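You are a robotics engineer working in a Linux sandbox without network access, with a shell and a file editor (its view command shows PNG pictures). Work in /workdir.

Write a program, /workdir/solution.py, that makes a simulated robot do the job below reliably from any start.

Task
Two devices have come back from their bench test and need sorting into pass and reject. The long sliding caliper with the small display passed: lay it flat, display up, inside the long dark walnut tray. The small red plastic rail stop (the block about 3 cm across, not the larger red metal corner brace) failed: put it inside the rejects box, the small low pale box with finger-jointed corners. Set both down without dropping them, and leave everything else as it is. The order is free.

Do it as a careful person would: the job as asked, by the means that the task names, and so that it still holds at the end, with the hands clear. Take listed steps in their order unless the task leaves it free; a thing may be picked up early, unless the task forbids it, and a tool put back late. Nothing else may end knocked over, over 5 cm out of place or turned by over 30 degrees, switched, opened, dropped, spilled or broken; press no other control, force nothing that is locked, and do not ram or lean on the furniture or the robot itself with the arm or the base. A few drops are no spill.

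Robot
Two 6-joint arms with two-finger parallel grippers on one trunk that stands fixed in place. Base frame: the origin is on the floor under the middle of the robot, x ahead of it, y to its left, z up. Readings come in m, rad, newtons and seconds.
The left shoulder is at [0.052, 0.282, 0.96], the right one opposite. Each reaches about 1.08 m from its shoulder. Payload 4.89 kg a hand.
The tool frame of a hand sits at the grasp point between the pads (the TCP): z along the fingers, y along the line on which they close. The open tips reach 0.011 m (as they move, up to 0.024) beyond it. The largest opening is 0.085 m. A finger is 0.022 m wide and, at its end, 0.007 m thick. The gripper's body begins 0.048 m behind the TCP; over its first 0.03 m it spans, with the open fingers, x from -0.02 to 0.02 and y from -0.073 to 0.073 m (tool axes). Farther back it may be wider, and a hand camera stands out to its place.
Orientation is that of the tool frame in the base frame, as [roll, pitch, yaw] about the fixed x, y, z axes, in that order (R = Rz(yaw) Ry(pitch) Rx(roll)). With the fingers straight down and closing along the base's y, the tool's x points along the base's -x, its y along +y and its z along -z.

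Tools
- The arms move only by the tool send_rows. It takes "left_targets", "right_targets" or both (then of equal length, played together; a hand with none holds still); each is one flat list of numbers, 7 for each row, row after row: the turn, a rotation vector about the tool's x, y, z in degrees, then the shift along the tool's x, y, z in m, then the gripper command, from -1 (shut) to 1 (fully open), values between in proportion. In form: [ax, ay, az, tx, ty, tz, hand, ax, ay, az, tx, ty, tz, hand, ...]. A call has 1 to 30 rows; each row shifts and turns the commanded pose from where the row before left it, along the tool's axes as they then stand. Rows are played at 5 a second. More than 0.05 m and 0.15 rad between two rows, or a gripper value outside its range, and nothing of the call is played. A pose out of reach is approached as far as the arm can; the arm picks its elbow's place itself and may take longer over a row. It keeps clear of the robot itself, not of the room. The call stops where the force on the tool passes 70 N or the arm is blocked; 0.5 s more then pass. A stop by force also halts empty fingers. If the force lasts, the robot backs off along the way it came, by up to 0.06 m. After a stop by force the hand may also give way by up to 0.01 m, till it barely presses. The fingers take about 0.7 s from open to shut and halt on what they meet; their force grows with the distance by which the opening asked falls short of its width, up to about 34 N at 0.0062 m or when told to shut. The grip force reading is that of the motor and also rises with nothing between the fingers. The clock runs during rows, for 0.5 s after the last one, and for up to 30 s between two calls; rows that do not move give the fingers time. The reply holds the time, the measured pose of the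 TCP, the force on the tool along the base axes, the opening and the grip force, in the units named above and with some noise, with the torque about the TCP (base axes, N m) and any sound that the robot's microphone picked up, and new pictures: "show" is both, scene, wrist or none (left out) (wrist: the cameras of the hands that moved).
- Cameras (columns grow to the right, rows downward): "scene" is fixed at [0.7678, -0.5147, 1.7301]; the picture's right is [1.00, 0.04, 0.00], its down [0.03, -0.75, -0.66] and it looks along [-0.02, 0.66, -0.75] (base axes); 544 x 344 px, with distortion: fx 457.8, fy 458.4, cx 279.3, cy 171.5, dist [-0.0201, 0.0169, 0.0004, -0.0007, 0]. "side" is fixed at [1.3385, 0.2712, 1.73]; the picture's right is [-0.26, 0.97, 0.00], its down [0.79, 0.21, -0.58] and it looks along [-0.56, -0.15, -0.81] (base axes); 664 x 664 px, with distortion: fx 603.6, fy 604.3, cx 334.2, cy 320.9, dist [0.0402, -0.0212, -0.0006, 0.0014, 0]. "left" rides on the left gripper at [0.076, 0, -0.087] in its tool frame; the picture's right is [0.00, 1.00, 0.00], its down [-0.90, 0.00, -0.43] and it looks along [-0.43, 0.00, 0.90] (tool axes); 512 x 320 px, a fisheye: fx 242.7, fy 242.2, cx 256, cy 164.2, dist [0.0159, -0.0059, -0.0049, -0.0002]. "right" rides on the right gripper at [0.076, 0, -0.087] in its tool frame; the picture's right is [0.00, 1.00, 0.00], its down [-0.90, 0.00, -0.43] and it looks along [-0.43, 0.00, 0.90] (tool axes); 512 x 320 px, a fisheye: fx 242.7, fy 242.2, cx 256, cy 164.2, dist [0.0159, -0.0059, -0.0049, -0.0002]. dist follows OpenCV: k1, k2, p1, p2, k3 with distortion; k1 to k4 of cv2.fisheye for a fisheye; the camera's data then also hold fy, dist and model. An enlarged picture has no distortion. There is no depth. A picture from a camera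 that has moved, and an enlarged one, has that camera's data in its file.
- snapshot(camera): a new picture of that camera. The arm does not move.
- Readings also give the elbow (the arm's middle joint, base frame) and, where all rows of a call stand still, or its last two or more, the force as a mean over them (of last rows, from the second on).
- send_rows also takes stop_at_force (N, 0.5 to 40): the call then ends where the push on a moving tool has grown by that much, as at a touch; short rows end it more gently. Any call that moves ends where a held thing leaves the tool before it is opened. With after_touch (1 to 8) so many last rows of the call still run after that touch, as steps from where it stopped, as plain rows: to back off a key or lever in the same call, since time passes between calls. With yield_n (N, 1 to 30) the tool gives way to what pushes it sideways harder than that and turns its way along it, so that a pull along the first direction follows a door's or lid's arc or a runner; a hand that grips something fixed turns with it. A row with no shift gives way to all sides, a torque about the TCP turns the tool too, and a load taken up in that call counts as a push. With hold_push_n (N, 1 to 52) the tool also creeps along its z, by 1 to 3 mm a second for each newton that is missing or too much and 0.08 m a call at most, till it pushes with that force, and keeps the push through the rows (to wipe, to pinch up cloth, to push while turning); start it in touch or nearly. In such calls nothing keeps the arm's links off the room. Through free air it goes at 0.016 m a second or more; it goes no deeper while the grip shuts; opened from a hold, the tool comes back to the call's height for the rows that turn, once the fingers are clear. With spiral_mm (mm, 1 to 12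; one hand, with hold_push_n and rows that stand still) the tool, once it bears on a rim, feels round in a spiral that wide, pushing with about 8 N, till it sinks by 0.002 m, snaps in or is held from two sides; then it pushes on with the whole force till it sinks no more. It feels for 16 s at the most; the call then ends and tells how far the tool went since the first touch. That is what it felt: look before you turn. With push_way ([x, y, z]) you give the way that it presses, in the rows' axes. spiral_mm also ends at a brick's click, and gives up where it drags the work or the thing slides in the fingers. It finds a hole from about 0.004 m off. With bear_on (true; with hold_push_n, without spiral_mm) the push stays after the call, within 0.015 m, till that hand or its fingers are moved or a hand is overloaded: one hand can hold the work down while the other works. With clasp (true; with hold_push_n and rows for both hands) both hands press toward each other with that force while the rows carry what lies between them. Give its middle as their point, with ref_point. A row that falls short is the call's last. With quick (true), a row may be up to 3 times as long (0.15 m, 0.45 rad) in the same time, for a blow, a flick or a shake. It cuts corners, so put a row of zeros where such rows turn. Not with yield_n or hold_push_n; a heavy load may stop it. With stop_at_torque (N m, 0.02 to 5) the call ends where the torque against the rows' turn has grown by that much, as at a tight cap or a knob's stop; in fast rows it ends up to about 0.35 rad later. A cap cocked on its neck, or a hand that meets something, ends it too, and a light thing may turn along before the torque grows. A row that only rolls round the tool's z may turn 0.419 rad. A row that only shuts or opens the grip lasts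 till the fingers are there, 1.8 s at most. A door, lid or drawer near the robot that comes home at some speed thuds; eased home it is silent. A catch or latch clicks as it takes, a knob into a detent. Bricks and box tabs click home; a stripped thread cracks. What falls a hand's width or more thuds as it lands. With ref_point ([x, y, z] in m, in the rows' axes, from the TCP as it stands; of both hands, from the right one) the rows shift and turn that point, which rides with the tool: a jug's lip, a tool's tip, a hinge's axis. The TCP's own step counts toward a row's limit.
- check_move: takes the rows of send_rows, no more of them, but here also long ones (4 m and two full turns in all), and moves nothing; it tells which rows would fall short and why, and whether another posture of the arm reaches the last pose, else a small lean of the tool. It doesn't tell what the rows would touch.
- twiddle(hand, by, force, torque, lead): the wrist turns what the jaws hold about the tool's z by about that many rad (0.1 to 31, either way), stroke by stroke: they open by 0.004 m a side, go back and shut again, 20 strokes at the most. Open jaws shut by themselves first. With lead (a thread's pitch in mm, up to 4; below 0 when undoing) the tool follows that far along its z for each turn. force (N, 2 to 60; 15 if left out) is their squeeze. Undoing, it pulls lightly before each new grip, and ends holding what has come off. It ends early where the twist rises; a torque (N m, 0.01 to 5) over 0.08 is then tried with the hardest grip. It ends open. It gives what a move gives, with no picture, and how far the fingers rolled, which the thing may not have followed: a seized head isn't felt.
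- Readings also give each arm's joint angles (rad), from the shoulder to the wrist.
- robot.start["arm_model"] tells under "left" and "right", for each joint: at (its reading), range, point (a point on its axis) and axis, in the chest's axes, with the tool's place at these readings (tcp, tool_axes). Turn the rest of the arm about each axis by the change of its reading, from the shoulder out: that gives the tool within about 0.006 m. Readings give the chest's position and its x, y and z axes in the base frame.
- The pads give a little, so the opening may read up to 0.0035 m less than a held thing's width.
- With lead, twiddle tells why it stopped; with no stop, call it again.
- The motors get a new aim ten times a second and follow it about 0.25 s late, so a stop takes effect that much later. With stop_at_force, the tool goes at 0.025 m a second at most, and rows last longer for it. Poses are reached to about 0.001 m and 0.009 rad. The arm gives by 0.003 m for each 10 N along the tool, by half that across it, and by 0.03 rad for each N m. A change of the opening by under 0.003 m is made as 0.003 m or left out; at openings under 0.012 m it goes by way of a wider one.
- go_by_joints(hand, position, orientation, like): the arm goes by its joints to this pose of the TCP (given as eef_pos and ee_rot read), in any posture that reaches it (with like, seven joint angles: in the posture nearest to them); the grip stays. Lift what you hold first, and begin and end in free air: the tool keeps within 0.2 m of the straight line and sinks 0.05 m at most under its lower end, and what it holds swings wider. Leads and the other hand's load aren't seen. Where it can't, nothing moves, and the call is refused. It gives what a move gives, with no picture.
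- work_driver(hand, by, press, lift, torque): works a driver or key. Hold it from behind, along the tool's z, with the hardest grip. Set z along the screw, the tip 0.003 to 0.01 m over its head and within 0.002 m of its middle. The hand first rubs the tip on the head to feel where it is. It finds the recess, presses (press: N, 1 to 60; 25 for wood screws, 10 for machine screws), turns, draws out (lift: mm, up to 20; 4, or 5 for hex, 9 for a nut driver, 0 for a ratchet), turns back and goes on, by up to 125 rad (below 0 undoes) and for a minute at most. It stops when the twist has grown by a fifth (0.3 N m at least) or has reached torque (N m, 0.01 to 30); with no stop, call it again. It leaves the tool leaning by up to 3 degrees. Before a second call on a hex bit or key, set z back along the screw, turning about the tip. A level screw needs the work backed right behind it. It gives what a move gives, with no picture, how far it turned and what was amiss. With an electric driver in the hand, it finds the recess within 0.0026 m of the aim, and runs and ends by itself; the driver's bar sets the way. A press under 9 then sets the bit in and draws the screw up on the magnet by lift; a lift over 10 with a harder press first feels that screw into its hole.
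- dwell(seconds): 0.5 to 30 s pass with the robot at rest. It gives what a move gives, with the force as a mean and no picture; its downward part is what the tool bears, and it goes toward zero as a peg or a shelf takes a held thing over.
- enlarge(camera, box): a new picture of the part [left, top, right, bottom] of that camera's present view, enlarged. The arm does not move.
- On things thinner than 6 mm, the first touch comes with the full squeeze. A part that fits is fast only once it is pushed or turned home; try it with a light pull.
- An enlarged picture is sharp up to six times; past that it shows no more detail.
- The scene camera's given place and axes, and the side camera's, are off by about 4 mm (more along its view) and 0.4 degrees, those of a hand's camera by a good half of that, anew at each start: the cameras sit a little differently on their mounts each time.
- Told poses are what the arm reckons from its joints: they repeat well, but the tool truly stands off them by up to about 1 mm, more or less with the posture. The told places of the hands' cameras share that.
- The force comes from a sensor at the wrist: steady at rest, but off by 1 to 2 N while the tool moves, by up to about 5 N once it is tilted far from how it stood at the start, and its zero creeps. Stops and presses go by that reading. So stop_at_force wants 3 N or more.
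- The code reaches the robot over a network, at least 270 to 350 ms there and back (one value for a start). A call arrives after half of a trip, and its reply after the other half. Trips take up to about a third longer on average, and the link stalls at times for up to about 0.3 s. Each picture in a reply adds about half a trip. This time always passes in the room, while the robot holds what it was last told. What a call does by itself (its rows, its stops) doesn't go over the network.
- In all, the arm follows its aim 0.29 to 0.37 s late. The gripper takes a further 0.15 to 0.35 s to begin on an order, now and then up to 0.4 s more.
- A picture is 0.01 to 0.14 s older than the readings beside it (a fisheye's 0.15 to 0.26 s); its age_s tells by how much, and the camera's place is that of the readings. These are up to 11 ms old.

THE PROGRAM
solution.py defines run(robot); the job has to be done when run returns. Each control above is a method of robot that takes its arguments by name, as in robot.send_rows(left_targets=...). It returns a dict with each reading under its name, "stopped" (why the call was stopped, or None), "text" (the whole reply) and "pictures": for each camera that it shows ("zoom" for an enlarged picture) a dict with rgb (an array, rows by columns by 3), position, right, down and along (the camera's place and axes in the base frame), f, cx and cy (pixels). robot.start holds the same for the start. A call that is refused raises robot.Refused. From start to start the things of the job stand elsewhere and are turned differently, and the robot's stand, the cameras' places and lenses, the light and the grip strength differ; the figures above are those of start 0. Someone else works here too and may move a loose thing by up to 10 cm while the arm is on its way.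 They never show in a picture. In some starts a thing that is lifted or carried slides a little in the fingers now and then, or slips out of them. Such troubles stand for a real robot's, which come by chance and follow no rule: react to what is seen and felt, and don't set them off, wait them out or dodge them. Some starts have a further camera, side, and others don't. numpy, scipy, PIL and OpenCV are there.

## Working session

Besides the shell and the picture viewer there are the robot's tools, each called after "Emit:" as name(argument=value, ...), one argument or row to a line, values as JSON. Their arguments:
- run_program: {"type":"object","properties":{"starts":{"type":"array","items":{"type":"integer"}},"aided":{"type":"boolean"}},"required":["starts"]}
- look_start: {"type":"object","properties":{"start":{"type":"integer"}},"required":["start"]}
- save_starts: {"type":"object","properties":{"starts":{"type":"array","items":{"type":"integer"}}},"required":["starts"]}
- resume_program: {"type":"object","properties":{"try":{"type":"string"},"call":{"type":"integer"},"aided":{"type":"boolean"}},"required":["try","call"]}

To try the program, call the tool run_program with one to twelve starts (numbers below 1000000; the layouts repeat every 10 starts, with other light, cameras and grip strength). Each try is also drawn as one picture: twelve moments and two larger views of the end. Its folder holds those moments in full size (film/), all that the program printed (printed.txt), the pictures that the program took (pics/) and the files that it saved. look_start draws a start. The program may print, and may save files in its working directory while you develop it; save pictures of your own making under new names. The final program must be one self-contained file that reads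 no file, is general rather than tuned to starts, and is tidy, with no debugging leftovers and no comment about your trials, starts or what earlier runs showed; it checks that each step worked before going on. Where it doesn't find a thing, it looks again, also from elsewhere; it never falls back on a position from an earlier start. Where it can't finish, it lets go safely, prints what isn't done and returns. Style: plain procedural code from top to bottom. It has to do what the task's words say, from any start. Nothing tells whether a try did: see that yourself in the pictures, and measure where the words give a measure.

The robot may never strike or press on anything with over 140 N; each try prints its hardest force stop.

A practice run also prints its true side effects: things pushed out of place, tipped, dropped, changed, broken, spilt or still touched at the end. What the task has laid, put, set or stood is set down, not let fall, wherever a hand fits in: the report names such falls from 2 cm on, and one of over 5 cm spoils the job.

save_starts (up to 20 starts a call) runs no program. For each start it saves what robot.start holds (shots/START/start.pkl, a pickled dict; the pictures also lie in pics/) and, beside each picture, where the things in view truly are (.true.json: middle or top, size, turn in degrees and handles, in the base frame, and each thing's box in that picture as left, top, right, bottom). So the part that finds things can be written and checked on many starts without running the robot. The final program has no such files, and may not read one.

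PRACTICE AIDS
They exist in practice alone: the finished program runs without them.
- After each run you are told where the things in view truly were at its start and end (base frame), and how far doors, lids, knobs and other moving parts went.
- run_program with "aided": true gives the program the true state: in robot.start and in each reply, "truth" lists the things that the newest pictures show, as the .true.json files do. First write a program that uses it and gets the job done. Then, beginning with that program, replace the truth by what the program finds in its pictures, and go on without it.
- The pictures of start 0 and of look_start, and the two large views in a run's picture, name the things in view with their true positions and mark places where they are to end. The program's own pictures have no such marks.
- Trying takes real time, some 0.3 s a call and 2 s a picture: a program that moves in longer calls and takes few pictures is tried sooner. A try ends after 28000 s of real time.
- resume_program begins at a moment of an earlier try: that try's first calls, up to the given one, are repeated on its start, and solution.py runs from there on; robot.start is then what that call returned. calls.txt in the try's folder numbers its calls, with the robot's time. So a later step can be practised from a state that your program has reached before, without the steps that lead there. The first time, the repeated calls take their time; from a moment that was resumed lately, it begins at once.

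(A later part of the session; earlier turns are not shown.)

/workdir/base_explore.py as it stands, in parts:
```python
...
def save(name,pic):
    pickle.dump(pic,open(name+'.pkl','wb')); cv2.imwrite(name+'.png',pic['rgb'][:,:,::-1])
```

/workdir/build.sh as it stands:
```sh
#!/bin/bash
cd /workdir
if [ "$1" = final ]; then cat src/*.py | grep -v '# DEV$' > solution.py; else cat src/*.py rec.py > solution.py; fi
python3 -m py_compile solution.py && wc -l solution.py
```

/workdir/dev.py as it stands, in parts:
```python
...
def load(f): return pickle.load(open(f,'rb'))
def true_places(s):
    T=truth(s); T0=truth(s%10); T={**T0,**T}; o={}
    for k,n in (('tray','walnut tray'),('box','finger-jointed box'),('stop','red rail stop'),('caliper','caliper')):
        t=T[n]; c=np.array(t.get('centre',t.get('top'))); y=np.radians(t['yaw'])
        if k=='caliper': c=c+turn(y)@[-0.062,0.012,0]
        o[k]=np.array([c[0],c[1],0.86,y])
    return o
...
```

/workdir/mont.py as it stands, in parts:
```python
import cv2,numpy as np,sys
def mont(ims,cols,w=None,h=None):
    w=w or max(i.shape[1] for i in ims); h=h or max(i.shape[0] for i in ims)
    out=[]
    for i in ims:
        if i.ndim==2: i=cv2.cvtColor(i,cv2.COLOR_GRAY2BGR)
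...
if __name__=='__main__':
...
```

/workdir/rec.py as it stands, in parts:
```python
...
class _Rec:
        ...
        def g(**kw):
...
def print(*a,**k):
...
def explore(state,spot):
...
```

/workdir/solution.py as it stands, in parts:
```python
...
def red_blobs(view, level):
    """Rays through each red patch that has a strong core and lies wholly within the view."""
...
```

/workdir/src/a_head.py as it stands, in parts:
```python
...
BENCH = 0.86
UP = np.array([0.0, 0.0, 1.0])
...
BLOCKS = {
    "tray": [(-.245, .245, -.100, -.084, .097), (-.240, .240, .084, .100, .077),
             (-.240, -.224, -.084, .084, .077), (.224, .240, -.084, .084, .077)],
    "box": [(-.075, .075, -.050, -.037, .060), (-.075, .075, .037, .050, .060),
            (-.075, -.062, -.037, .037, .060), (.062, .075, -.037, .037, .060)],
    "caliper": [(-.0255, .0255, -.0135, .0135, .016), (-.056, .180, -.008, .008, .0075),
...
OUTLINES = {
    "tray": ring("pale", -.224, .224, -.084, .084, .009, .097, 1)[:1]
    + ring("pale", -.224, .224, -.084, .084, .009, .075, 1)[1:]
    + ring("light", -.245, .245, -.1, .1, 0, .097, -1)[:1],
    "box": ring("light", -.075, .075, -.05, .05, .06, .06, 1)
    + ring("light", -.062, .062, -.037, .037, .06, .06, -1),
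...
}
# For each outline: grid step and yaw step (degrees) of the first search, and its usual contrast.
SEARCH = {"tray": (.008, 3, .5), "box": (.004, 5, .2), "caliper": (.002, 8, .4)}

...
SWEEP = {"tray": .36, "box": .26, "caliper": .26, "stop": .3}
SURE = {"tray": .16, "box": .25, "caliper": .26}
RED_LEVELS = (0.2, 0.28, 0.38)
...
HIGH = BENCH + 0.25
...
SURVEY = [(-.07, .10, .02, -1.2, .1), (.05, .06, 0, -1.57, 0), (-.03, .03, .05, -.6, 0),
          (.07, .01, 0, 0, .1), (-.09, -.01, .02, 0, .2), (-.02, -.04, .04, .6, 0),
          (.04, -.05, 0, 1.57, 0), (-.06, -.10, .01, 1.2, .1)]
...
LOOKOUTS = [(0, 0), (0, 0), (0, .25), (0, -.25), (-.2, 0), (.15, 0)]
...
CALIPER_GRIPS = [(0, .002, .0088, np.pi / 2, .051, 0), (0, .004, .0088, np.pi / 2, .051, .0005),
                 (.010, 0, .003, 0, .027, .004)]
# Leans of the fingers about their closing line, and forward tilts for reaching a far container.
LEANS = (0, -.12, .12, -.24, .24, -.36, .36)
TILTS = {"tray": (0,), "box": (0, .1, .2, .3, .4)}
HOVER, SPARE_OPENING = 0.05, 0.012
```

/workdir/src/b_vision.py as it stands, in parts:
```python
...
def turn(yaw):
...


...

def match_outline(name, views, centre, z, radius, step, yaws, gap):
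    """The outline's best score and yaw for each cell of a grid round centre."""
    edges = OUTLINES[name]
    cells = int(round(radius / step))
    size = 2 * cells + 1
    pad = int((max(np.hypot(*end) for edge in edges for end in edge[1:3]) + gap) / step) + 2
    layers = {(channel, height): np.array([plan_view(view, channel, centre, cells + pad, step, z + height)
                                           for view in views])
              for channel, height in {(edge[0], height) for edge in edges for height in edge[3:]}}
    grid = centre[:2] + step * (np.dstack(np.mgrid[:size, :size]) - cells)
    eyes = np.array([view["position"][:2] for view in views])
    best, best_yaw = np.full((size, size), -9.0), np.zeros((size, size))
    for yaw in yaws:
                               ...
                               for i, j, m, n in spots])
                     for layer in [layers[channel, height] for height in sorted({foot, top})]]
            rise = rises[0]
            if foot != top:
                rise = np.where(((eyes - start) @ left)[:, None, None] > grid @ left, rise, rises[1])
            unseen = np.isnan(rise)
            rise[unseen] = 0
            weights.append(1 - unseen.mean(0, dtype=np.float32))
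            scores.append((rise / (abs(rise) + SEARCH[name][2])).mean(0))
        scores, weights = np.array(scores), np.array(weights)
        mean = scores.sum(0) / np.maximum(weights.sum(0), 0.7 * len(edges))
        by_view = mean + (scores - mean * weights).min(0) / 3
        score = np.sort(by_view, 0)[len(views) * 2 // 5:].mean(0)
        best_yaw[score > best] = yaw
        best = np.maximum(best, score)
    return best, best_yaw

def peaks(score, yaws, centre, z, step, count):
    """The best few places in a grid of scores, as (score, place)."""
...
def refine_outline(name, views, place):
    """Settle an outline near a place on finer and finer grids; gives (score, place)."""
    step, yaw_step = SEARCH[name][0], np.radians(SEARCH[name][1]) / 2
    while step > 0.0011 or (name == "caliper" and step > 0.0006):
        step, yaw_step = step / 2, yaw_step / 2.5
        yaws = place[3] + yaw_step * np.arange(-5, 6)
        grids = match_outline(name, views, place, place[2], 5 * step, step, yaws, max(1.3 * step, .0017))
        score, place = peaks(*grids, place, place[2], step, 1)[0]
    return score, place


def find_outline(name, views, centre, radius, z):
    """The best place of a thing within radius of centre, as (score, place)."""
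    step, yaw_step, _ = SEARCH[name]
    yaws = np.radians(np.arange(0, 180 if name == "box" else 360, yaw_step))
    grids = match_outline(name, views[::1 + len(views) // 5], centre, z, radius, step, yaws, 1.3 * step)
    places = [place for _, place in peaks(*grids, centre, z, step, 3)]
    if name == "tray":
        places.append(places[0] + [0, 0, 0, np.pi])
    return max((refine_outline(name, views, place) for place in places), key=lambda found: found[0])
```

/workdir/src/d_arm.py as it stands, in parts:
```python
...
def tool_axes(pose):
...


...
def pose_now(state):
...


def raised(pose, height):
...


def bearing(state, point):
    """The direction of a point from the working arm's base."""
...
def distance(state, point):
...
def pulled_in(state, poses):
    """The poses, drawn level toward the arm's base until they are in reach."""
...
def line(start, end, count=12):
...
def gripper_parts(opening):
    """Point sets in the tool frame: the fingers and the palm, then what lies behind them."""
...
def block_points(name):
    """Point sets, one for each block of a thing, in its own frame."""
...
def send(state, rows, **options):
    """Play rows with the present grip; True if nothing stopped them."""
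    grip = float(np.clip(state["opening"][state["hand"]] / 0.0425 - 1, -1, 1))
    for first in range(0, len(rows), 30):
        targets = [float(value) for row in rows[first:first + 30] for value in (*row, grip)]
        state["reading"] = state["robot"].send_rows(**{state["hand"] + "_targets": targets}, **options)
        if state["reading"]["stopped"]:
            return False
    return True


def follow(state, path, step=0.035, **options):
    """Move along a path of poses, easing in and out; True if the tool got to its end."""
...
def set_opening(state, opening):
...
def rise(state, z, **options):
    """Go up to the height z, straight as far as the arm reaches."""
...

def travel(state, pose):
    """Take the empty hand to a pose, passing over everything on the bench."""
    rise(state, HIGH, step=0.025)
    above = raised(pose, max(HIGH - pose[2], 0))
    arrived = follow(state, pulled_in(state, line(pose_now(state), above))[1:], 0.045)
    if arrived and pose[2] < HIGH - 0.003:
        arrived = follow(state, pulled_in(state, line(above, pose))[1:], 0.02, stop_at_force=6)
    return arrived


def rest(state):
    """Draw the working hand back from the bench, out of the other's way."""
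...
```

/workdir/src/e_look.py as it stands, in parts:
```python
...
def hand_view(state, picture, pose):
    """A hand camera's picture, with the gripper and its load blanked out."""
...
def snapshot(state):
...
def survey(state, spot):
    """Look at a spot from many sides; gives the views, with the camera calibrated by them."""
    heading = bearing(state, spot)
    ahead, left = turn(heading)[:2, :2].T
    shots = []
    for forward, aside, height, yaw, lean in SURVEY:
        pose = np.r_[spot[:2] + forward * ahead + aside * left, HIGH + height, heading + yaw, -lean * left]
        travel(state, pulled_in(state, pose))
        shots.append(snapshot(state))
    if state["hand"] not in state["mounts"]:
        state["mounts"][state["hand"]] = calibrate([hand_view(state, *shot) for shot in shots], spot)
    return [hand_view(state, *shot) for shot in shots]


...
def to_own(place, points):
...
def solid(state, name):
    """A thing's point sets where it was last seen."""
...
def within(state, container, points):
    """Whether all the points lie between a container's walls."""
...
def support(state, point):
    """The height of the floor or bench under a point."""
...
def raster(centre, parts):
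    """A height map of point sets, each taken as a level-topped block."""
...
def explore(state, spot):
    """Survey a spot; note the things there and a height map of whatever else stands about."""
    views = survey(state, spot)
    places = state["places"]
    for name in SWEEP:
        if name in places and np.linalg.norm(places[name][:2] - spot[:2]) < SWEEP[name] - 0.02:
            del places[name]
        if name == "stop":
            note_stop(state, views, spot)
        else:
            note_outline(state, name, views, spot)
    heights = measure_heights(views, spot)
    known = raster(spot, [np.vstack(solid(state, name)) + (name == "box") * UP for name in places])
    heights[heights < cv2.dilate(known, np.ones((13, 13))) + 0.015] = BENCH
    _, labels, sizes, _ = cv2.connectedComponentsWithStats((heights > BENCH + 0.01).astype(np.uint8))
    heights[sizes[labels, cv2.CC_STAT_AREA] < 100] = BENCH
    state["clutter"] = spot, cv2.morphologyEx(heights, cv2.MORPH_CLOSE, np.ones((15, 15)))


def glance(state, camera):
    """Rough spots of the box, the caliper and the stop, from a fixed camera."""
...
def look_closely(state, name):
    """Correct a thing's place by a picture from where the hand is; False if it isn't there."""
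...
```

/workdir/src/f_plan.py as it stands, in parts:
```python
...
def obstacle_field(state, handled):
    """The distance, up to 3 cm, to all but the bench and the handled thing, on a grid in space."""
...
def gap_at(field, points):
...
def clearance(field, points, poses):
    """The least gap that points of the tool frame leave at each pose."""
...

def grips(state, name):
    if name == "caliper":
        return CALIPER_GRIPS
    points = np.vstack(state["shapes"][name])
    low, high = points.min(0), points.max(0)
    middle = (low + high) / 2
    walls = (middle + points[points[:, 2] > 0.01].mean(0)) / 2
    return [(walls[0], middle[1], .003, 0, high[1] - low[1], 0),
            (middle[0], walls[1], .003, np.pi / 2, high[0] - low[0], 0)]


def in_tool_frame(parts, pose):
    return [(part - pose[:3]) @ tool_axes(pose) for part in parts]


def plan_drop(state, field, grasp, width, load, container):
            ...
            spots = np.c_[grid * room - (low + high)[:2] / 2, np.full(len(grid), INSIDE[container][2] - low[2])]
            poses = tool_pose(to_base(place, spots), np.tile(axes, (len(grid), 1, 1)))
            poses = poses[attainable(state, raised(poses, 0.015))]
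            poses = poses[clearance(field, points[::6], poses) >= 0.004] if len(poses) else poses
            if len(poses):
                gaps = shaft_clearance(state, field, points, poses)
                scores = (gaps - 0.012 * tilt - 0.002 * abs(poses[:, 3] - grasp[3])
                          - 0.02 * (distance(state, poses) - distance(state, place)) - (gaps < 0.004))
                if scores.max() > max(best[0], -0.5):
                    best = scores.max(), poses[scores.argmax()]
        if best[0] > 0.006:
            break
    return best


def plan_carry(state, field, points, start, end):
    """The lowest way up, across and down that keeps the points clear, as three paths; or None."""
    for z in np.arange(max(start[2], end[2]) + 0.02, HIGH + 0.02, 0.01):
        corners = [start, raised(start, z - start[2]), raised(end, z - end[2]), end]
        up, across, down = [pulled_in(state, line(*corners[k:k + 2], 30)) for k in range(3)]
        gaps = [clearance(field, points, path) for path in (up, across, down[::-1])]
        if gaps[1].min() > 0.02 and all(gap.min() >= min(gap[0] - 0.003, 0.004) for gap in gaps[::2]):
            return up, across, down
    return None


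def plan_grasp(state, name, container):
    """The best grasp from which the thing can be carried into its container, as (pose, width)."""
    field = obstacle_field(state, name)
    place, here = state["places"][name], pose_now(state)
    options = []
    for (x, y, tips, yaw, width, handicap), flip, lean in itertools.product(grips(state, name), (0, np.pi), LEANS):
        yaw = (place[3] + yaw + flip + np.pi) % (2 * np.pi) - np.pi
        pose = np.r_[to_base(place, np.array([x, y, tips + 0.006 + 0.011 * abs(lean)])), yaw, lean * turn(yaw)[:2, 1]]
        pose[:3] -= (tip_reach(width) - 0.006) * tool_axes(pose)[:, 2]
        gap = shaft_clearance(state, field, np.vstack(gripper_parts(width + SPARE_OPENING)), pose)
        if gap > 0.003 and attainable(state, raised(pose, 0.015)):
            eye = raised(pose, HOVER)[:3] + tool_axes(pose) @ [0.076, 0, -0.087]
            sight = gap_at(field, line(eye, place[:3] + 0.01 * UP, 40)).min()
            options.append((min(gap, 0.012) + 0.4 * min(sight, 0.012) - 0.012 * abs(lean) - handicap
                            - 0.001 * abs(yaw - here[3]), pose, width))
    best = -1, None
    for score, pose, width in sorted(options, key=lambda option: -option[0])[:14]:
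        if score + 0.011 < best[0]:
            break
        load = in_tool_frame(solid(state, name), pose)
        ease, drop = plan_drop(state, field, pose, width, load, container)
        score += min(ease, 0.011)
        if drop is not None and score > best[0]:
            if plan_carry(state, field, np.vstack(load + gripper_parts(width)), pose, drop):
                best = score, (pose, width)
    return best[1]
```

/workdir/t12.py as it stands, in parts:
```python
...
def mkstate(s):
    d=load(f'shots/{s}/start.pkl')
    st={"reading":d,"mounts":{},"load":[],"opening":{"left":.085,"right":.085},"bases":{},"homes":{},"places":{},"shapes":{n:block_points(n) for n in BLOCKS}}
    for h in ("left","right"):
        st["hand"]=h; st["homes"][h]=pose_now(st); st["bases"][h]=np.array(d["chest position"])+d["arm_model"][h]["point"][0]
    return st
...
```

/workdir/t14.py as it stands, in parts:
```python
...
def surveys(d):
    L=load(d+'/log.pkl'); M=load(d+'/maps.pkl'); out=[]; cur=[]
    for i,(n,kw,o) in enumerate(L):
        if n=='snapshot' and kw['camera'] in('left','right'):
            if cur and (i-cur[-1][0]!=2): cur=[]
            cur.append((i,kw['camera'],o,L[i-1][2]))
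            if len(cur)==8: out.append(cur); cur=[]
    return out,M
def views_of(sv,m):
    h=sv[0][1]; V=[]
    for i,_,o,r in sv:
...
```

```bash
cd /workdir; python3 - <<'E'
s=open('t14.py').read()
a=s.index("    for i,(n,kw,o) in enumerate(L):"); b=s.index("    return out,M")
s=s[:a]+'''    for i,(n,kw,o) in enumerate(L):
        if n=='snapshot' and kw['camera'] in('left','right') and L[i-1][0]=='send_rows':
            if cur and (i-cur[-1][0]!=2):
                if len(cur)>=8: out.append(cur[-8:])
                cur=[]
            cur.append((i,kw['camera'],o,L[i-1][2]))
    if len(cur)>=8: out.append(cur[-8:])
'''+s[b:]
open('t14.py','w').write(s)
E
(python3 t14.py v/r1.pkl runs/007_start0 runs/008_* & python3 t14.py v/r2.pkl runs/009_*; wait); ls -la v/r?.pkl
cat > t15.py <<'E'
from dev import *
R={**load('v/r1.pkl'),**load('v/r2.pkl')}
def post(best,heights,c,P,th,comp,area):
    st={'places':P,'shapes':{n:block_points(n) for n in BLOCKS}}
    sure=best>th
    layer = np.where(sure, heights, 0).astype(np.float32)
    company = sum(cv2.blur((abs(layer - z) < 0.009).astype(np.float32), (11, 11)) * (abs(layer - z) <= 0.003) for z in BENCH + np.arange(0.0015, 0.22, 0.006))
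    H=np.where(sure & (company > comp), heights, BENCH).astype(np.float32)
    known = raster(c, [np.vstack(solid(st, name)) + (name == "box") * UP for name in P])
    H[H < cv2.dilate(known, np.ones((13, 13))) + 0.015] = BENCH
    for z in BENCH+np.arange(0.2,0,-0.02):
        _, labels, sizes, _ = cv2.connectedComponentsWithStats((H > z-0.005).astype(np.uint8))
        H[sizes[labels, cv2.CC_STAT_AREA] < area] = BENCH
    return cv2.morphologyEx(H, cv2.MORPH_CLOSE, np.ones((15, 15)))
def zones(c,s):
    T=true_places(s%10)['tray']; g=np.dstack([*(np.mgrid[:421,:421]-210)*.002+c[:2,None,None],np.zeros((421,421))]); q=to_own(T,g); x,y=q[...,0],q[...,1]
    sy=-0.032-0.2*x
    slat=(x>0.0)&(x<0.12)&(abs(y-sy)<0.012)
    free=(x>-0.3)&(x<0.1)&(y<0.07)&(y>-0.33)&~((x>-0.03)&(abs(y-sy)<0.045))
    return slat,free
if __name__=='__main__':
  for th,comp,area in ((.4,.25,100),(.4,.25,150),(.35,.25,150),(.35,.35,150),(.3,.35,150),(.3,.45,150),(.3,.35,250),(.25,.45,200)):
    rec=[];fp=[]
    for (d,last),(b,h,c,P) in R.items():
        s=int(d.split('start')[1]); H=post(b,h,c,P,th,comp,area); slat,free=zones(c,s)
        if last: rec.append((H[slat]>0.98).mean())
        fp.append((H[free]>0.89).sum())
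    print(th,comp,area,np.sort(rec)[:5].round(2),np.sort(fp)[::-1][:8])
E
python3 t15.py
```

```text
-rw-r--r-- 1 agent agent 21278376 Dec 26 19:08 v/r1.pkl
-rw-r--r-- 1 agent agent 21278386 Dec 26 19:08 v/r2.pkl
0.4 0.25 100 [0.56 0.88 0.92 0.92 0.93] [322 319 312 218 142 140 131 123]
0.4 0.25 150 [0.56 0.86 0.88 0.92 0.92] [319 240 142 140 140 131 123 120]
0.35 0.25 150 [0.64 0.94 0.94 0.95 0.95] [906 660 587 465 338 252 177 154]
0.35 0.35 150 [0.61 0.88 0.94 0.94 0.95] [663 554 395 323 323 232 154 145]
0.3 0.35 150 [0.66 0.94 0.95 0.96 0.97] [1895 1190  959  626  346  345  275  258]
0.3 0.45 150 [0.63 0.89 0.94 0.96 0.97] [1681  889  862  403  313  297  217  209]
0.3 0.35 250 [0.5  0.94 0.95 0.96 0.97] [1895  947  345  222  219  197  186  164]
0.25 0.45 200 [0.52 0.92 0.94 0.96 0.97] [2010 1110  630  434  393  358  352  349]
```

```bash
cd /workdir; python3 - <<'E'
s=open('src/e_look.py').read()
old=s[s.index('    _, labels, sizes, _ = cv2.connectedComponentsWithStats((heights > BENCH + 0.01)'):s.index('    state["clutter"] = spot')]
s=s.replace(old,'''    for z in BENCH + np.arange(0.19, 0, -0.02):
        _, labels, sizes, _ = cv2.connectedComponentsWithStats((heights > z).astype(np.uint8))
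        heights[sizes[labels, cv2.CC_STAT_AREA] < 120] = BENCH
''')
open('src/e_look.py','w').write(s)
s=open('src/f_plan.py').read()
old=s[s.index('def grips('):s.index('def in_tool_frame')]
s=s.replace(old,'''def grips(state, name):
    """Ways to grip a thing, in the form of CALIPER_GRIPS."""
    if name == "caliper":
        return CALIPER_GRIPS
    found = []
    for square, skew in itertools.product((0, np.pi / 2), SKEWS):
        points = np.vstack(state["shapes"][name]) @ turn(square + skew)
        middle = (points.min(0) + points.max(0)) / 2
        middle[0] = (middle[0] + points[points[:, 2] > 0.01, 0].mean()) / 2
        x, y, _ = turn(square + skew) @ middle
        found.append((x, y, 0.003, square + skew, np.ptp(points[:, 1]), 0.035 * abs(skew)))
    return found


''')
s=s.replace("key=lambda option: -option[0])[:14]:","key=lambda option: -option[0]):")
open('src/f_plan.py','w').write(s)
h=open('src/a_head.py').read()
h=h.replace('# Leans of the fingers','# Turns of the fingers against the stop\'s faces, for cramped places.\nSKEWS = (0, -.3, .3, -.55, .55)\n# Leans of the fingers')
open('src/a_head.py','w').write(h)
E
cat > t16.py <<'E'
from dev import *
from t12 import mkstate
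from t15 import R,post
rng=np.random.default_rng(int(sys.argv[1])); name=sys.argv[2]; cont={'stop':'box','caliper':'tray'}[name]
bad=0;n=0;sk=0
for (d,last),(b,h,c,P) in R.items():
    if last!=(name=='caliper') or int(d.split('start')[1])%2!=int(sys.argv[1])%2: continue
    s=int(d.split('start')[1]); st=mkstate(s); st['places']=dict(P); st['clutter']=c,post(b,h,c,P,.4,.25,120)
    T=true_places(s%10); f=obstacle_field(st,name); k=0; tries=0
    while k<int(sys.argv[3]) and tries<400:
        tries+=1
        a=rng.uniform(0,6.3); r=rng.uniform(.04,.1); mover=sys.argv[4]
        p=T[mover]+[r*np.cos(a),r*np.sin(a),0,rng.uniform(-.2,.2)]; st['places']=dict(P); st['places'][mover]=p
        f=obstacle_field(st,mover) if mover!=name else f
        pts=np.vstack(solid(st,mover))
        if gap_at(f,pts).min()<0.008 or to_own(T['tray'],pts)[:,0].min()<-0.30 or within(st,'box',p[:3]) and mover!='box' or within(st,'tray',p[:3]): continue
        k+=1; n+=1; t=time.time()
        hands=sorted(st['bases'],key=lambda h:max(distance({**st,'hand':h},st['places'][q]) for q in (name,cont)))
        for hand in hands:
            st['hand']=hand; g=plan_grasp(st,name,cont)
            if g: break
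        dt=time.time()-t
        skew=g and abs((g[0][3]-st['places'][name][3]+np.pi/4)%(np.pi/2)-np.pi/4)>0.1
        sk+=bool(skew)
        if g is None or skew or dt>8 or hand!=hands[0]: print(s,p.round(3),'gap',gap_at(f,pts).min().round(3),hand==hands[0],g and g[0].round(3),'skew' if skew else '',f'{dt:.0f}s',flush=True); bad+=g is None
print(bad,'none',sk,'skew of',n)
E
(python3 t16.py 0 stop 8 stop > v/a.txt & python3 t16.py 1 stop 8 stop > v/b.txt; wait); cat v/a.txt v/b.txt
```

```text
6 [ 0.63   0.153  0.86  -1.023] gap 0.01 True [ 0.63   0.153  0.887  0.248  0.029 -0.116] skew 1s
10 [ 0.702 -0.121  0.86  -0.59 ] gap 0.01 True [ 0.703 -0.118  0.886  1.281 -0.     0.   ] skew 3s
14 [ 0.826 -0.093  0.86  -2.627] gap 0.016 True [ 0.827 -0.092  0.887  1.064 -0.105  0.058] skew 1s
14 [ 0.768 -0.115  0.86  -2.408] gap 0.012 True [ 0.769 -0.118  0.886 -1.137  0.     0.   ] skew 4s
0 none 4 skew of 80
5 [ 0.822 -0.169  0.86   2.488] gap 0.008 True [ 0.824 -0.172  0.886 -1.203  0.     0.   ] skew 1s
13 [ 0.828 -0.121  0.86   2.156] gap 0.008 False None  1s
15 [ 0.835 -0.041  0.86   2.319] gap 0.014 True [ 0.827 -0.045  0.889  0.448  0.156 -0.324] skew 1s
1 none 2 skew of 80
```

```bash
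cd /workdir; (python3 t16.py 0 caliper 5 caliper > v/a.txt; python3 t16.py 1 caliper 5 caliper >> v/a.txt) & (python3 t16.py 0 stop 3 box > v/b.txt;  python3 t16.py 1 stop 3 box >> v/b.txt); wait; cat v/a.txt; echo; cat v/b.txt
```

```text
0 none 0 skew of 47
0 none 0 skew of 42

0 none 0 skew of 30
3 [ 0.798 -0.032  0.86  -1.465] gap 0.008 False None  1s
5 [ 0.899 -0.098  0.86   1.609] gap 0.008 True [ 0.812 -0.096  0.888  0.433  0.101 -0.218] skew 1s
1 none 1 skew of 30
```

```bash
cd /workdir; cat > t17.py <<'E'
from dev import *
from t14 import surveys,views_of
for d in sys.argv[1:]:
    S,M=surveys(d); s=int(d.split('start')[1]); T=true_places(s%10); line=d[-8:]
    for k in (0,len(S)-1):
        h,m,c,H,P=M[k]; V=views_of(S[k],m); line+=' ||'
        for name in ('tray','box','caliper'):
            step,ys,_=SEARCH[name]; yaws=np.radians(np.arange(0,180 if name=='box' else 360,ys))
            g=match_outline(name,V[::2],c,0.86,SWEEP[name],step,yaws,1.3*step); pk=peaks(*g,c,0.86,step,12)
            lim={'tray':.12,'box':.04,'caliper':.015}[name]
            tr=[sc for sc,p in pk if np.linalg.norm(p[:2]-T[name][:2])<lim]; fa=[(sc,p) for sc,p in pk if np.linalg.norm(p[:2]-T[name][:2])>=lim][:2]
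            line+=f' {name[0]} {max(tr+[0]):.2f}/{fa[0][0] if fa else 0:.2f}>{max([refine_outline(name,V,p)[0] for _,p in fa]+[0]):.2f}'
    print(line,flush=True)
E
(python3 t17.py runs/008_* > v/a.txt & python3 t17.py runs/009_* > v/b.txt; wait); cat v/a.txt v/b.txt
```

```text
8_start1 || t 0.34/0.25>0.13 b 0.63/0.19>0.15 c 0.48/0.16>0.13 || t 0.52/0.27>0.11 b 0.64/0.24>0.15 c 0.22/0.12>0.11
8_start2 || t 0.33/0.25>0.19 b 0.64/0.22>0.15 c 0.45/0.17>0.14 || t 0.46/0.29>0.13 b 0.64/0.20>0.13 c 0.44/0.16>0.17
8_start3 || t 0.37/0.29>0.19 b 0.64/0.24>0.16 c 0.54/0.15>0.14 || t 0.50/0.26>0.16 b 0.65/0.20>0.16 c 0.26/0.11>0.10
8_start4 || t 0.37/0.26>0.18 b 0.61/0.21>0.16 c 0.55/0.16>0.14 || t 0.54/0.26>0.16 b 0.69/0.21>0.17 c 0.25/0.12>0.11
8_start5 || t 0.36/0.30>0.24 b 0.65/0.20>0.17 c 0.56/0.15>0.14 || t 0.51/0.27>0.11 b 0.65/0.20>0.14 c 0.21/0.11>0.09
8_start6 || t 0.31/0.28>0.12 b 0.64/0.23>0.14 c 0.52/0.17>0.16 || t 0.53/0.26>0.17 b 0.67/0.22>0.16 c 0.27/0.12>0.18
8_start7 || t 0.38/0.24>0.13 b 0.61/0.25>0.19 c 0.53/0.17>0.13 || t 0.53/0.31>0.17 b 0.53/0.18>0.13 c 0.26/0.12>0.16
8_start8 || t 0.34/0.29>0.14 b 0.63/0.21>0.14 c 0.51/0.21>0.19 || t 0.50/0.28>0.12 b 0.60/0.19>0.16 c 0.23/0.13>0.15
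8_start9 || t 0.32/0.28>0.17 b 0.61/0.21>0.14 c 0.51/0.21>0.18 || t 0.51/0.32>0.15 b 0.64/0.22>0.15 c 0.28/0.13>0.14
_start10 || t 0.43/0.27>0.14 b 0.55/0.16>0.16 c 0.43/0.16>0.10 || t 0.52/0.26>0.12 b 0.67/0.24>0.15 c 0.26/0.14>0.11
_start11 || t 0.34/0.26>0.13 b 0.62/0.19>0.13 c 0.49/0.18>0.18 || t 0.51/0.26>0.11 b 0.60/0.24>0.14 c 0.20/0.14>0.11
_start12 || t 0.34/0.25>0.14 b 0.64/0.21>0.14 c 0.47/0.16>0.14 || t 0.44/0.29>0.13 b 0.64/0.19>0.16 c 0.43/0.15>0.16
_start13 || t 0.40/0.26>0.18 b 0.60/0.25>0.17 c 0.54/0.15>0.15 || t 0.54/0.29>0.16 b 0.62/0.22>0.13 c 0.26/0.14>0.13
_start14 || t 0.37/0.26>0.17 b 0.62/0.20>0.17 c 0.49/0.16>0.14 || t 0.54/0.26>0.16 b 0.65/0.19>0.13 c 0.26/0.12>0.10
_start15 || t 0.38/0.30>0.21 b 0.58/0.19>0.15 c 0.54/0.20>0.19 || t 0.54/0.28>0.13 b 0.62/0.30>0.20 c 0.23/0.12>0.17
_start16 || t 0.35/0.28>0.17 b 0.64/0.25>0.17 c 0.52/0.20>0.18 || t 0.55/0.26>0.16 b 0.66/0.19>0.12 c 0.27/0.13>0.16
_start17 || t 0.38/0.25>0.12 b 0.57/0.21>0.16 c 0.52/0.16>0.14 || t 0.55/0.32>0.16 b 0.61/0.16>0.13 c 0.27/0.11>0.10
_start18 || t 0.35/0.29>0.11 b 0.61/0.23>0.17 c 0.46/0.17>0.15 || t 0.55/0.31>0.15 b 0.56/0.21>0.14 c 0.22/0.16>0.16
_start19 || t 0.35/0.29>0.18 b 0.60/0.21>0.15 c 0.47/0.16>0.16 || t 0.50/0.30>0.12 b 0.65/0.23>0.23 c 0.28/0.17>0.14
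```

```bash
cd /workdir; cat > t18.py <<'E'
from dev import *
from t14 import surveys,views_of
def ref(name,views,place,G):
    step, yaw_step = SEARCH[name][0], np.radians(SEARCH[name][1]) / 2
    while step > 0.0011:
        step, yaw_step = step / 2, yaw_step / 2.5
        yaws = place[3] + yaw_step * np.arange(-5, 6)
        grids = match_outline(name, views, place, place[2], 5 * step, step, yaws, max(1.3 * step, G))
        score, place = peaks(*grids, place, place[2], step, 1)[0]
    return score, place
out=[]
for d in sys.argv[2:]:
    S,M=surveys(d); s=int(d.split('start')[1]); T=true_places(s%10)['tray']; name='tray'
    L=load(d+'/log.pkl')
    for k in (0,len(S)-1):
        h,m,c,H,P=M[k]; V=views_of(S[k],m)
        step,ys,_=SEARCH[name]; yaws=np.radians(np.arange(0,360,ys))
        g=match_outline(name,V,c,0.86,SWEEP[name],step,yaws,1.3*step); pk=peaks(*g,c,0.86,step,14)
        fa=[(sc,p) for sc,p in pk if np.linalg.norm(p[:2]-T[:2])>=.12][:2]
        row=[k>0,pk[0][0],np.linalg.norm(pk[0][1][:2]-T[:2]),fa[0][0]]
        for G in (.0017,.004,.007,.010):
            sc,p=ref(name,V,T+[.004,.004,0,.01],G); q=to_own(T,p[:3])
            row+=[sc,q[0],q[1],ref(name,V,T+[0,0,0,np.pi],G)[0],max(ref(name,V,p,G)[0] for _,p in fa)]
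        out.append(row)
np.save(sys.argv[1],np.array(out,float))
E
(python3 t18.py v/a.npy runs/008_* & python3 t18.py v/b.npy runs/009_*; wait); python3 - <<'E'
import numpy as np
np.set_printoptions(precision=3,suppress=True,linewidth=170)
A=np.vstack([np.load('/workdir/v/a.npy'),np.load('/workdir/v/b.npy')])
for last in (0,1):
    B=A[A[:,0]==last]; print('coarse true',B[:,1].min(),'dist',B[:,2].max(),'false',B[:,3].max(),'margin',(B[:,1]-B[:,3]).min())
    for i,G in enumerate((.0017,.004,.007,.010)):
        sc,dx,dy,fl,fa=B[:,4+5*i:9+5*i].T
        print(G,'true %.2f-%.2f'%(sc.min(),sc.max()),'dx',np.array([dx.min(),dx.max()]),'dy',np.array([dy.min(),dy.max()]),'flip margin %.2f'%(sc-fl).min(),'false max %.2f margin %.2f'%(fa.max(),(sc-fa).min()))
E
```

```text
coarse true 0.31150075793266296 dist 0.019344873235867508 false 0.2977560758590698 margin 0.01374468207359314
0.0017 true 0.21-0.27 dx [-0.004  0.004] dy [-0.002  0.001] flip margin 0.04 false max 0.24 margin -0.01
0.004 true 0.28-0.34 dx [-0.002  0.006] dy [-0.004  0.001] flip margin 0.05 false max 0.28 margin 0.06
0.007 true 0.31-0.37 dx [0.    0.004] dy [-0.004  0.002] flip margin 0.01 false max 0.29 margin 0.05
0.01 true 0.33-0.38 dx [0.002 0.009] dy [-0.005  0.006] flip margin 0.01 false max 0.30 margin 0.05
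coarse true 0.4580836296081543 dist 0.009817092304446476 false 0.28025299310684204 margin 0.19511577486991882
0.0017 true 0.26-0.32 dx [-0.006 -0.001] dy [-0.002  0.002] flip margin 0.04 false max 0.19 margin 0.08
0.004 true 0.35-0.44 dx [-0.004  0.001] dy [-0.002  0.002] flip margin 0.01 false max 0.23 margin 0.15
0.007 true 0.39-0.46 dx [-0.003  0.003] dy [-0.005  0.001] flip margin -0.03 false max 0.27 margin 0.16
0.01 true 0.45-0.49 dx [-0.007  0.006] dy [0.    0.009] flip margin -0.03 false max 0.29 margin 0.16
```

```bash
cd /workdir; python3 - <<'E'
def sub(f,a,b,n=1):
    s=open(f).read(); assert s.count(a)>=1,(f,a); open(f,'w').write(s.replace(a,b) if n==0 else s.replace(a,b,n))
sub('src/a_head.py','''# For each outline: grid step and yaw step (degrees) of the first search, and its usual contrast.
SEARCH = {"tray": (.008, 3, .5), "box": (.004, 5, .2), "caliper": (.002, 8, .4)}''','''# For each outline: grid step and yaw step (degrees) of the first search, then the usual contrast
# and the half width of its edges.
SEARCH = {"tray": (.008, 3, .5, .004), "box": (.004, 5, .2, .0017), "caliper": (.002, 8, .4, .0017)}''')
sub('src/a_head.py','SURE = {"tray": .16, "box": .25, "caliper": .26}','SURE = {"tray": .25, "box": .25, "caliper": .25}')
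sub('src/a_head.py','.009, .097, 1)','.007, .097, 1)'); sub('src/a_head.py','.009, .075, 1)','.007, .075, 1)')
sub('src/b_vision.py','def match_outline(name, views, centre, z, radius, step, yaws, gap):','def match_outline(name, views, centre, z, radius, step, yaws):')
sub('src/b_vision.py','''    edges = OUTLINES[name]
''','''    edges = OUTLINES[name]
    contrast, gap = SEARCH[name][2], max(SEARCH[name][3], 1.3 * step)
''')
sub('src/b_vision.py','(abs(rise) + SEARCH[name][2])','(abs(rise) + contrast)')
sub('src/b_vision.py','step, yaws, max(1.3 * step, .0017))','step, yaws)')
sub('src/b_vision.py','step, yaw_step, _ = SEARCH[name]','step, yaw_step = SEARCH[name][:2]')
sub('src/b_vision.py','views[::1 + len(views) // 5], centre, z, radius, step, yaws, 1.3 * step)','views, centre, z, radius, step, yaws)')
sub('src/b_vision.py','centre, z, step, 3)]','centre, z, step, 4)]')
sub('src/d_arm.py','''def travel(state, pose):
    """Take the empty hand to a pose, passing over everything on the bench."""
    rise(state, HIGH, step=0.025)
''','''def travel(state, pose, opening=WIDE_OPEN):
    """Take the empty hand to a pose, passing over everything on the bench."""
    rise(state, HIGH, step=0.025)
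    state["opening"][state["hand"]] = opening
''')
sub('src/d_arm.py','/ 0.0425 - 1','* 2 / WIDE_OPEN - 1')
sub('src/a_head.py','HOVER, SPARE_OPENING = 0.05, 0.012','HOVER, SPARE_OPENING, WIDE_OPEN = 0.05, 0.012, 0.085')
# planner
sub('src/f_plan.py','''                if scores.max() > max(best[0], -0.5):''','''                for blocked in state["blocked"]:
                    scores -= 0.02 * (np.linalg.norm(poses[:, :2] - blocked[:2], axis=1) < 0.015)
                if scores.max() > max(best[0], -0.5):''')
sub('src/f_plan.py','''        if gaps[1].min() > 0.02 and all''','''        below = clearance(field, points, raised(across, -0.03 * min(len(state["blocked"]), 2)))
        if below.min() > 0.02 and all''')
sub('src/f_plan.py','''for path in (up, across, down[::-1])]''','''for path in (up, down[::-1])]''')
sub('src/f_plan.py','''for gap in gaps[::2]):''','''for gap in gaps):''')
sub('src/f_plan.py','''    """The best grasp from which the thing can be carried into its container, as (pose, width)."""''','''    """The best way to take a thing and carry it into its container, as (width, paths); or None."""''')
sub('src/f_plan.py','''            if plan_carry(state, field, np.vstack(load + gripper_parts(width)), pose, drop):
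                best = score, (pose, width)''','''            paths = plan_carry(state, field, np.vstack(load + gripper_parts(width)), pose, drop)
            if paths:
                best = score, (width, paths)''')
sub('src/f_plan.py','def plan_grasp(','def plan_transfer(')
sub('src/e_look.py','''    shots = []
    for forward, aside, height, yaw, lean in SURVEY:
        pose = np.r_[spot[:2] + forward * ahead + aside * left, HIGH + height, heading + yaw, -lean * left]
''','''    lowest = HIGH + 0.01 * (state["surveys"] % 3)
    state["surveys"] += 1
    shots = []
    for forward, aside, height, yaw, lean in SURVEY:
        pose = np.r_[spot[:2] + forward * ahead + aside * left, lowest + height, heading + yaw, -lean * left]
''')
E
cat > src/g_job.py <<'E'


# ---------------------------------------------------------------- the job

def take_hand(state, hand):
    """Work on with this hand, the other one drawn back."""
    state["hand"] = "left" if hand == "right" else "right"
    rest(state)
    state["hand"] = hand


def seek(state, name, container):
    """Survey until a thing and its container are both seen, from elsewhere if need be."""
    places = state["places"]
    cameras = [camera for camera in ("scene", "side") if camera in state["robot"].start["pictures"]]
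    for attempt, offset in enumerate(LOOKOUTS):
        rough = {known: place[:3] for known, place in places.items()}
        lost = name not in places or container not in places
        if lost:
            rest(state)
            rough = {**glance(state, cameras[attempt % len(cameras)]), **rough}
        ends = np.array([rough[known] for known in (name, container) if known in rough] or [rough["box"]])
        hands = sorted(state["bases"], key=lambda hand: distance({**state, "hand": hand}, ends).max())
        take_hand(state, hands[state["far_hand"]])
        spot = ends.mean(0)
        spot += lost * turn(bearing(state, spot))[:, :2] @ offset
        explore(state, spot)
        if name in places and container in places:
            if np.linalg.norm((places[name] + places[container])[:2] / 2 - spot[:2]) < 0.15:
                return True
    return False


def stowed(state, name, container):
    """Whether the thing was last seen between the container's walls."""
    points = np.vstack(solid(state, name))
    return within(state, container, points.mean(0) if name == "stop" else points)


def approach(state, name, container):
    """Hover over a thing until a close look bears the plan out; gives that plan, or None."""
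    for attempt in range(4):
        plan = plan_transfer(state, name, container)
        if plan is None:
            print("   no plan")  # DEV
            state["far_hand"] = not state["far_hand"]
            return None
        width, (up, _, _) = plan
        print("   plan", up[0].round(4), width)  # DEV
        hover = pulled_in(state, raised(up[0], HOVER))
        miss = pose_now(state) - hover
        if np.linalg.norm(miss[:3]) < 0.03 and np.linalg.norm(miss[3:]) < 0.3:
            state["opening"][state["hand"]] = width + SPARE_OPENING
            return plan if follow(state, [hover], 0.01, stop_at_force=6) else None
        if not (travel(state, hover, width + SPARE_OPENING) and look_closely(state, name)):
            return None
    return None


def opening_now(state):
    return state["reading"][state["hand"] + "_opening"]


def holding(state):
    return opening_now(state) > 0.004


def take(state, name, width, grasp):
    """Come down on a grasp and close the fingers; True if they hold the thing."""
    follow(state, pulled_in(state, line(pose_now(state), grasp))[1:], 0.003, stop_at_force=4)
    print("   at grasp", (pose_now(state) - grasp).round(4))  # DEV
    if np.linalg.norm((pose_now(state) - grasp)[:3]) > 0.003:
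        return False
    set_opening(state, 0)
    print("   gripped", opening_now(state), state["reading"][state["hand"] + "_ft_force"])  # DEV
    state["load"] = in_tool_frame(solid(state, name), grasp)
    return 0.62 * width < opening_now(state) < width + 0.005


def set_down(state, path):
    """Lower the load along a path until it bears on something; True if that is at the path's end."""
    end = path[-1]
    above = np.vstack([path[path[:, 2] > end[2] + 0.015], raised(end, 0.015)])
    follow(state, above, 0.005, stop_at_force=5)
    if holding(state):
        here = pose_now(state)
        follow(state, [raised(here, end[2] - 0.015 - here[2])], 0.0015, stop_at_force=3)
    print("   set down", (pose_now(state) - end).round(4), state["reading"][state["hand"] + "_ft_force"])  # DEV
    return holding(state) and np.linalg.norm((pose_now(state) - end)[:3]) < 0.016


def still_there(state, container):
    """Whether the box, which is light and leaves little room, stands where it was seen."""
    if container != "box":
        return True
    before = np.vstack(solid(state, container))
    return look_closely(state, container) and abs(np.vstack(solid(state, container)) - before).max() < 0.007


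def carry(state, container, paths):
    """Take the load into its container till it rests there; failing that, back the way it came."""
    up, across, down = paths
    print("   drop", down[-1].round(4), "via", across[0, 2])  # DEV
    moved = all(follow(state, path[1:], 0.005, stop_at_force=6) and holding(state) for path in (up, across))
    print("   leg", moved, opening_now(state), state["reading"][state["hand"] + "_ft_force"])  # DEV
    if moved and still_there(state, container) and set_down(state, down):
        return True
    if holding(state):
        print("   PUT BACK")  # DEV
        state["blocked"].append(down[-1])
        route = np.vstack(paths)
        set_down(state, route[np.linalg.norm((route - pose_now(state))[:, :3], axis=1).argmin()::-1])
    return False


def let_go(state, name, width, grasp):
    """Open the fingers a little and draw them up clear, noting where the thing is left."""
    pose, place = pose_now(state), state["places"][name]
    left = pose[:3] + tool_axes(pose) @ in_tool_frame([place[:3]], grasp)[0]
    state["places"][name] = np.r_[left[:2], support(state, left), place[3] + pose[3] - grasp[3]]
    state["load"] = []
    set_opening(state, width + SPARE_OPENING)
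    rise(state, pose[2] + 0.07, step=0.005, stop_at_force=8)


def confirm(state, name, container):
    """Look down into a container; True if the thing lies in it."""
    places = state["places"]
    if name not in places or container not in places:
        return False
    heading = bearing(state, places[name])
    travel(state, pulled_in(state, np.r_[places[name][:2] + 0.02 * turn(heading)[:2, 0], HIGH, heading, 0, 0]))
    if not look_closely(state, container):
        return False
    if name == "caliper":
        return look_closely(state, name) and stowed(state, name, container)
    view = hand_view(state, *snapshot(state))
    ways = [blob.mean(0) for blob in red_blobs(view, RED_LEVELS[-1])]
    return any(within(state, container, view["position"] + way * (BENCH + 0.02 - view["position"][2]) / way[2])
               for way in ways)


def put_away(state, name, container):
    """Bring a thing into its container; True once it is seen there."""
    state["far_hand"], state["blocked"] = False, []
    for _ in range(6):
        if not seek(state, name, container):
            return False
        if stowed(state, name, container):
            return True
        plan = approach(state, name, container)
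        if plan:
            width, paths = plan
            placed = take(state, name, width, paths[0][0]) and carry(state, container, paths)
            let_go(state, name, width, paths[0][0])
            if placed and confirm(state, name, container):
                return True
    return False


def run(robot):
    state = {"robot": robot, "reading": robot.start, "bases": {}, "homes": {}, "mounts": {}, "opening": {},
             "load": [], "surveys": 0, "places": {}, "shapes": {name: block_points(name) for name in BLOCKS}}
    for hand in ("left", "right"):
        state["hand"] = hand
        state["bases"][hand] = np.add(robot.start["chest position"], robot.start["arm_model"][hand]["point"][0])
        state["homes"][hand] = pose_now(state)
        state["opening"][hand] = WIDE_OPEN
    for name, container in JOBS:
        put_away(state, name, container)
        print("JOB", name, state["reading"]["t"])  # DEV
    for name, container in JOBS[::-1]:
        if not (confirm(state, name, container) or put_away(state, name, container)):
            print(f"Not done: the {name} is not in the {container}.")
    rest(state)
E
sed -i 's/"load":\[\],/"load":[],"surveys":0,"blocked":[],/' t12.py
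cat > hook.py <<'E'
JOBS = JOBS[::-1]
E
sed -i 's#else cat src/\*.py rec.py > solution.py#else cat src/*.py rec.py $1 > solution.py#' build.sh; ./build.sh hook.py
```

```text
1027 solution.py
```

Emit:
run_program(
  starts=[7,13,19],
  aided=true,
)

```text
start 7: the program ran to its end; ended at 308 s after 105 calls; force stops 0; side effects: none; picture: runs/010_start7/film.png
truly, at the start (base frame, m): caliper middle [0.858, 0.088, 0.863], turned 0.0 degrees; walnut tray middle [0.908, 0.232, 0.909], turned 0.0 degrees; red rail stop middle [0.652, 0.067, 0.875], turned -164.0 degrees; finger-jointed box top [0.8, -0.052, 0.865], turned 12.0 degrees; thin lath middle [0.714, -0.222, 0.866], turned 5.0 degrees; small plywood box middle [0.735, 0.475, 0.96], turned 0.0 degrees; spruce slat middle [0.752, -0.27, 0.865], turned 13.0 degrees; inner runner rail middle [0.795, -0.22, 0.89], slid to 0.0 (shut 0.0, open 0.14); drawer runner middle [0.796, -0.22, 0.89], turned -21.0 degrees; stained rail middle [0.802, -0.178, 0.871], turned 0.0 degrees; tapered strip middle [0.758, -0.33, 0.869], turned 6.0 degrees; plywood beam middle [0.845, 0.372, 0.897], turned 0.0 degrees; finger-jointed box middle [0.8, -0.052, 0.89], turned 12.0 degrees; caliper slider middle [0.796, 0.098, 0.868], slid to 0.016 (shut 0.0, open 0.135); squat block middle [0.885, -0.25, 0.873], turned 90.0 degrees
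truly, at the end (base frame, m): caliper middle [0.858, 0.247, 0.869], turned 0.0 degrees; walnut tray middle [0.908, 0.232, 0.909], turned 0.0 degrees; red rail stop middle [0.802, -0.058, 0.88], turned -168.0 degrees; finger-jointed box top [0.8, -0.052, 0.865], turned 12.0 degrees; small plywood box middle [0.735, 0.475, 0.96], turned 0.0 degrees; thin lath middle [0.714, -0.222, 0.866], turned 5.0 degrees; spruce slat middle [0.752, -0.27, 0.865], turned 13.0 degrees; inner runner rail middle [0.795, -0.22, 0.89], slid to 0.0 (shut 0.0, open 0.14); drawer runner middle [0.796, -0.22, 0.89], turned -21.0 degrees
truly, parts that move: inner runner rail slides from 0 (shut) to 140 (open) mm: 0 at the start, 0 to 0 on the way, 0 at the end; caliper slider slides from 0 (shut) to 135 (open) mm: 16 at the start, 15.5 to 16 on the way, 15.5 at the end
JOB caliper 190.8
JOB stop 295.9

start 13: the program ran to its end; ended at 225 s after 79 calls; force stops 0; side effects: none; picture: runs/010_start13/film.png
truly, at the start (base frame, m): caliper middle [0.858, 0.088, 0.863], turned 0.0 degrees; walnut tray middle [0.908, 0.232, 0.909], turned 0.0 degrees; red rail stop middle [0.796, -0.04, 0.875], turned 114.0 degrees; finger-jointed box top [0.896, -0.035, 0.865], turned -79.0 degrees; thin lath middle [0.714, -0.222, 0.866], turned 5.0 degrees; spruce slat middle [0.752, -0.27, 0.865], turned 13.0 degrees; inner runner rail middle [0.795, -0.22, 0.89], slid to 0.0 (shut 0.0, open 0.14); drawer runner middle [0.796, -0.22, 0.89], turned -21.0 degrees; small plywood box middle [0.735, 0.475, 0.96], turned 0.0 degrees; stained rail middle [0.802, -0.178, 0.871], turned 0.0 degrees; tapered strip middle [0.758, -0.33, 0.869], turned 6.0 degrees
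truly, at the end (base frame, m): caliper middle [0.86, 0.247, 0.869], turned -1.0 degrees; walnut tray middle [0.908, 0.232, 0.909], turned 0.0 degrees; red rail stop middle [0.893, -0.036, 0.88], turned 102.0 degrees; finger-jointed box top [0.896, -0.035, 0.865], turned -79.0 degrees; thin lath middle [0.714, -0.222, 0.866], turned 5.0 degrees; small plywood box middle [0.735, 0.475, 0.96], turned 0.0 degrees; spruce slat middle [0.752, -0.27, 0.865], turned 13.0 degrees
truly, parts that move: inner runner rail slides from 0 (shut) to 140 (open) mm: 0 at the start, 0 to 0 on the way, 0 at the end; caliper slider slides from 0 (shut) to 135 (open) mm: 16 at the start, 15.9 to 16 on the way, 15.9 at the end
JOB caliper 111.6
JOB stop 214.2

start 19: the program ran to its end; ended at 236 s after 81 calls; force stops 0; side effects: none; picture: runs/010_start19/film.png
truly, at the start (base frame, m): caliper middle [0.908, 0.038, 0.863], turned 0.0 degrees; walnut tray middle [0.958, 0.182, 0.909], turned 0.0 degrees; red rail stop middle [0.814, -0.035, 0.875], turned -38.0 degrees; finger-jointed box top [0.964, -0.035, 0.865], turned 174.0 degrees; small plywood box middle [0.785, 0.425, 0.96], turned 0.0 degrees; thin lath middle [0.764, -0.272, 0.866], turned 5.0 degrees; plywood beam middle [0.895, 0.322, 0.897], turned 0.0 degrees; caliper slider middle [0.846, 0.048, 0.868], slid to 0.016 (shut 0.0, open 0.135); spruce slat middle [0.802, -0.32, 0.865], turned 13.0 degrees; inner runner rail middle [0.845, -0.27, 0.89], slid to 0.0 (shut 0.0, open 0.14); drawer runner middle [0.846, -0.27, 0.89], turned -21.0 degrees; stained rail middle [0.852, -0.228, 0.871], turned 0.0 degrees; tapered strip middle [0.808, -0.38, 0.869], turned 6.0 degrees
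truly, at the end (base frame, m): caliper middle [0.905, 0.194, 0.87], turned -1.0 degrees; walnut tray middle [0.958, 0.182, 0.909], turned 0.0 degrees; red rail stop middle [0.985, -0.043, 0.88], turned -98.0 degrees; finger-jointed box top [0.964, -0.035, 0.865], turned 175.0 degrees; small plywood box middle [0.785, 0.425, 0.96], turned 0.0 degrees; thin lath middle [0.764, -0.272, 0.866], turned 5.0 degrees
truly, parts that move: caliper slider slides from 0 (shut) to 135 (open) mm: 16 at the start, 16 to 16 on the way, 16 at the end; inner runner rail slides from 0 (shut) to 140 (open) mm: 0 at the start, 0 to 0 on the way, 0 at the end
JOB caliper 116.2
JOB stop 224.2
```

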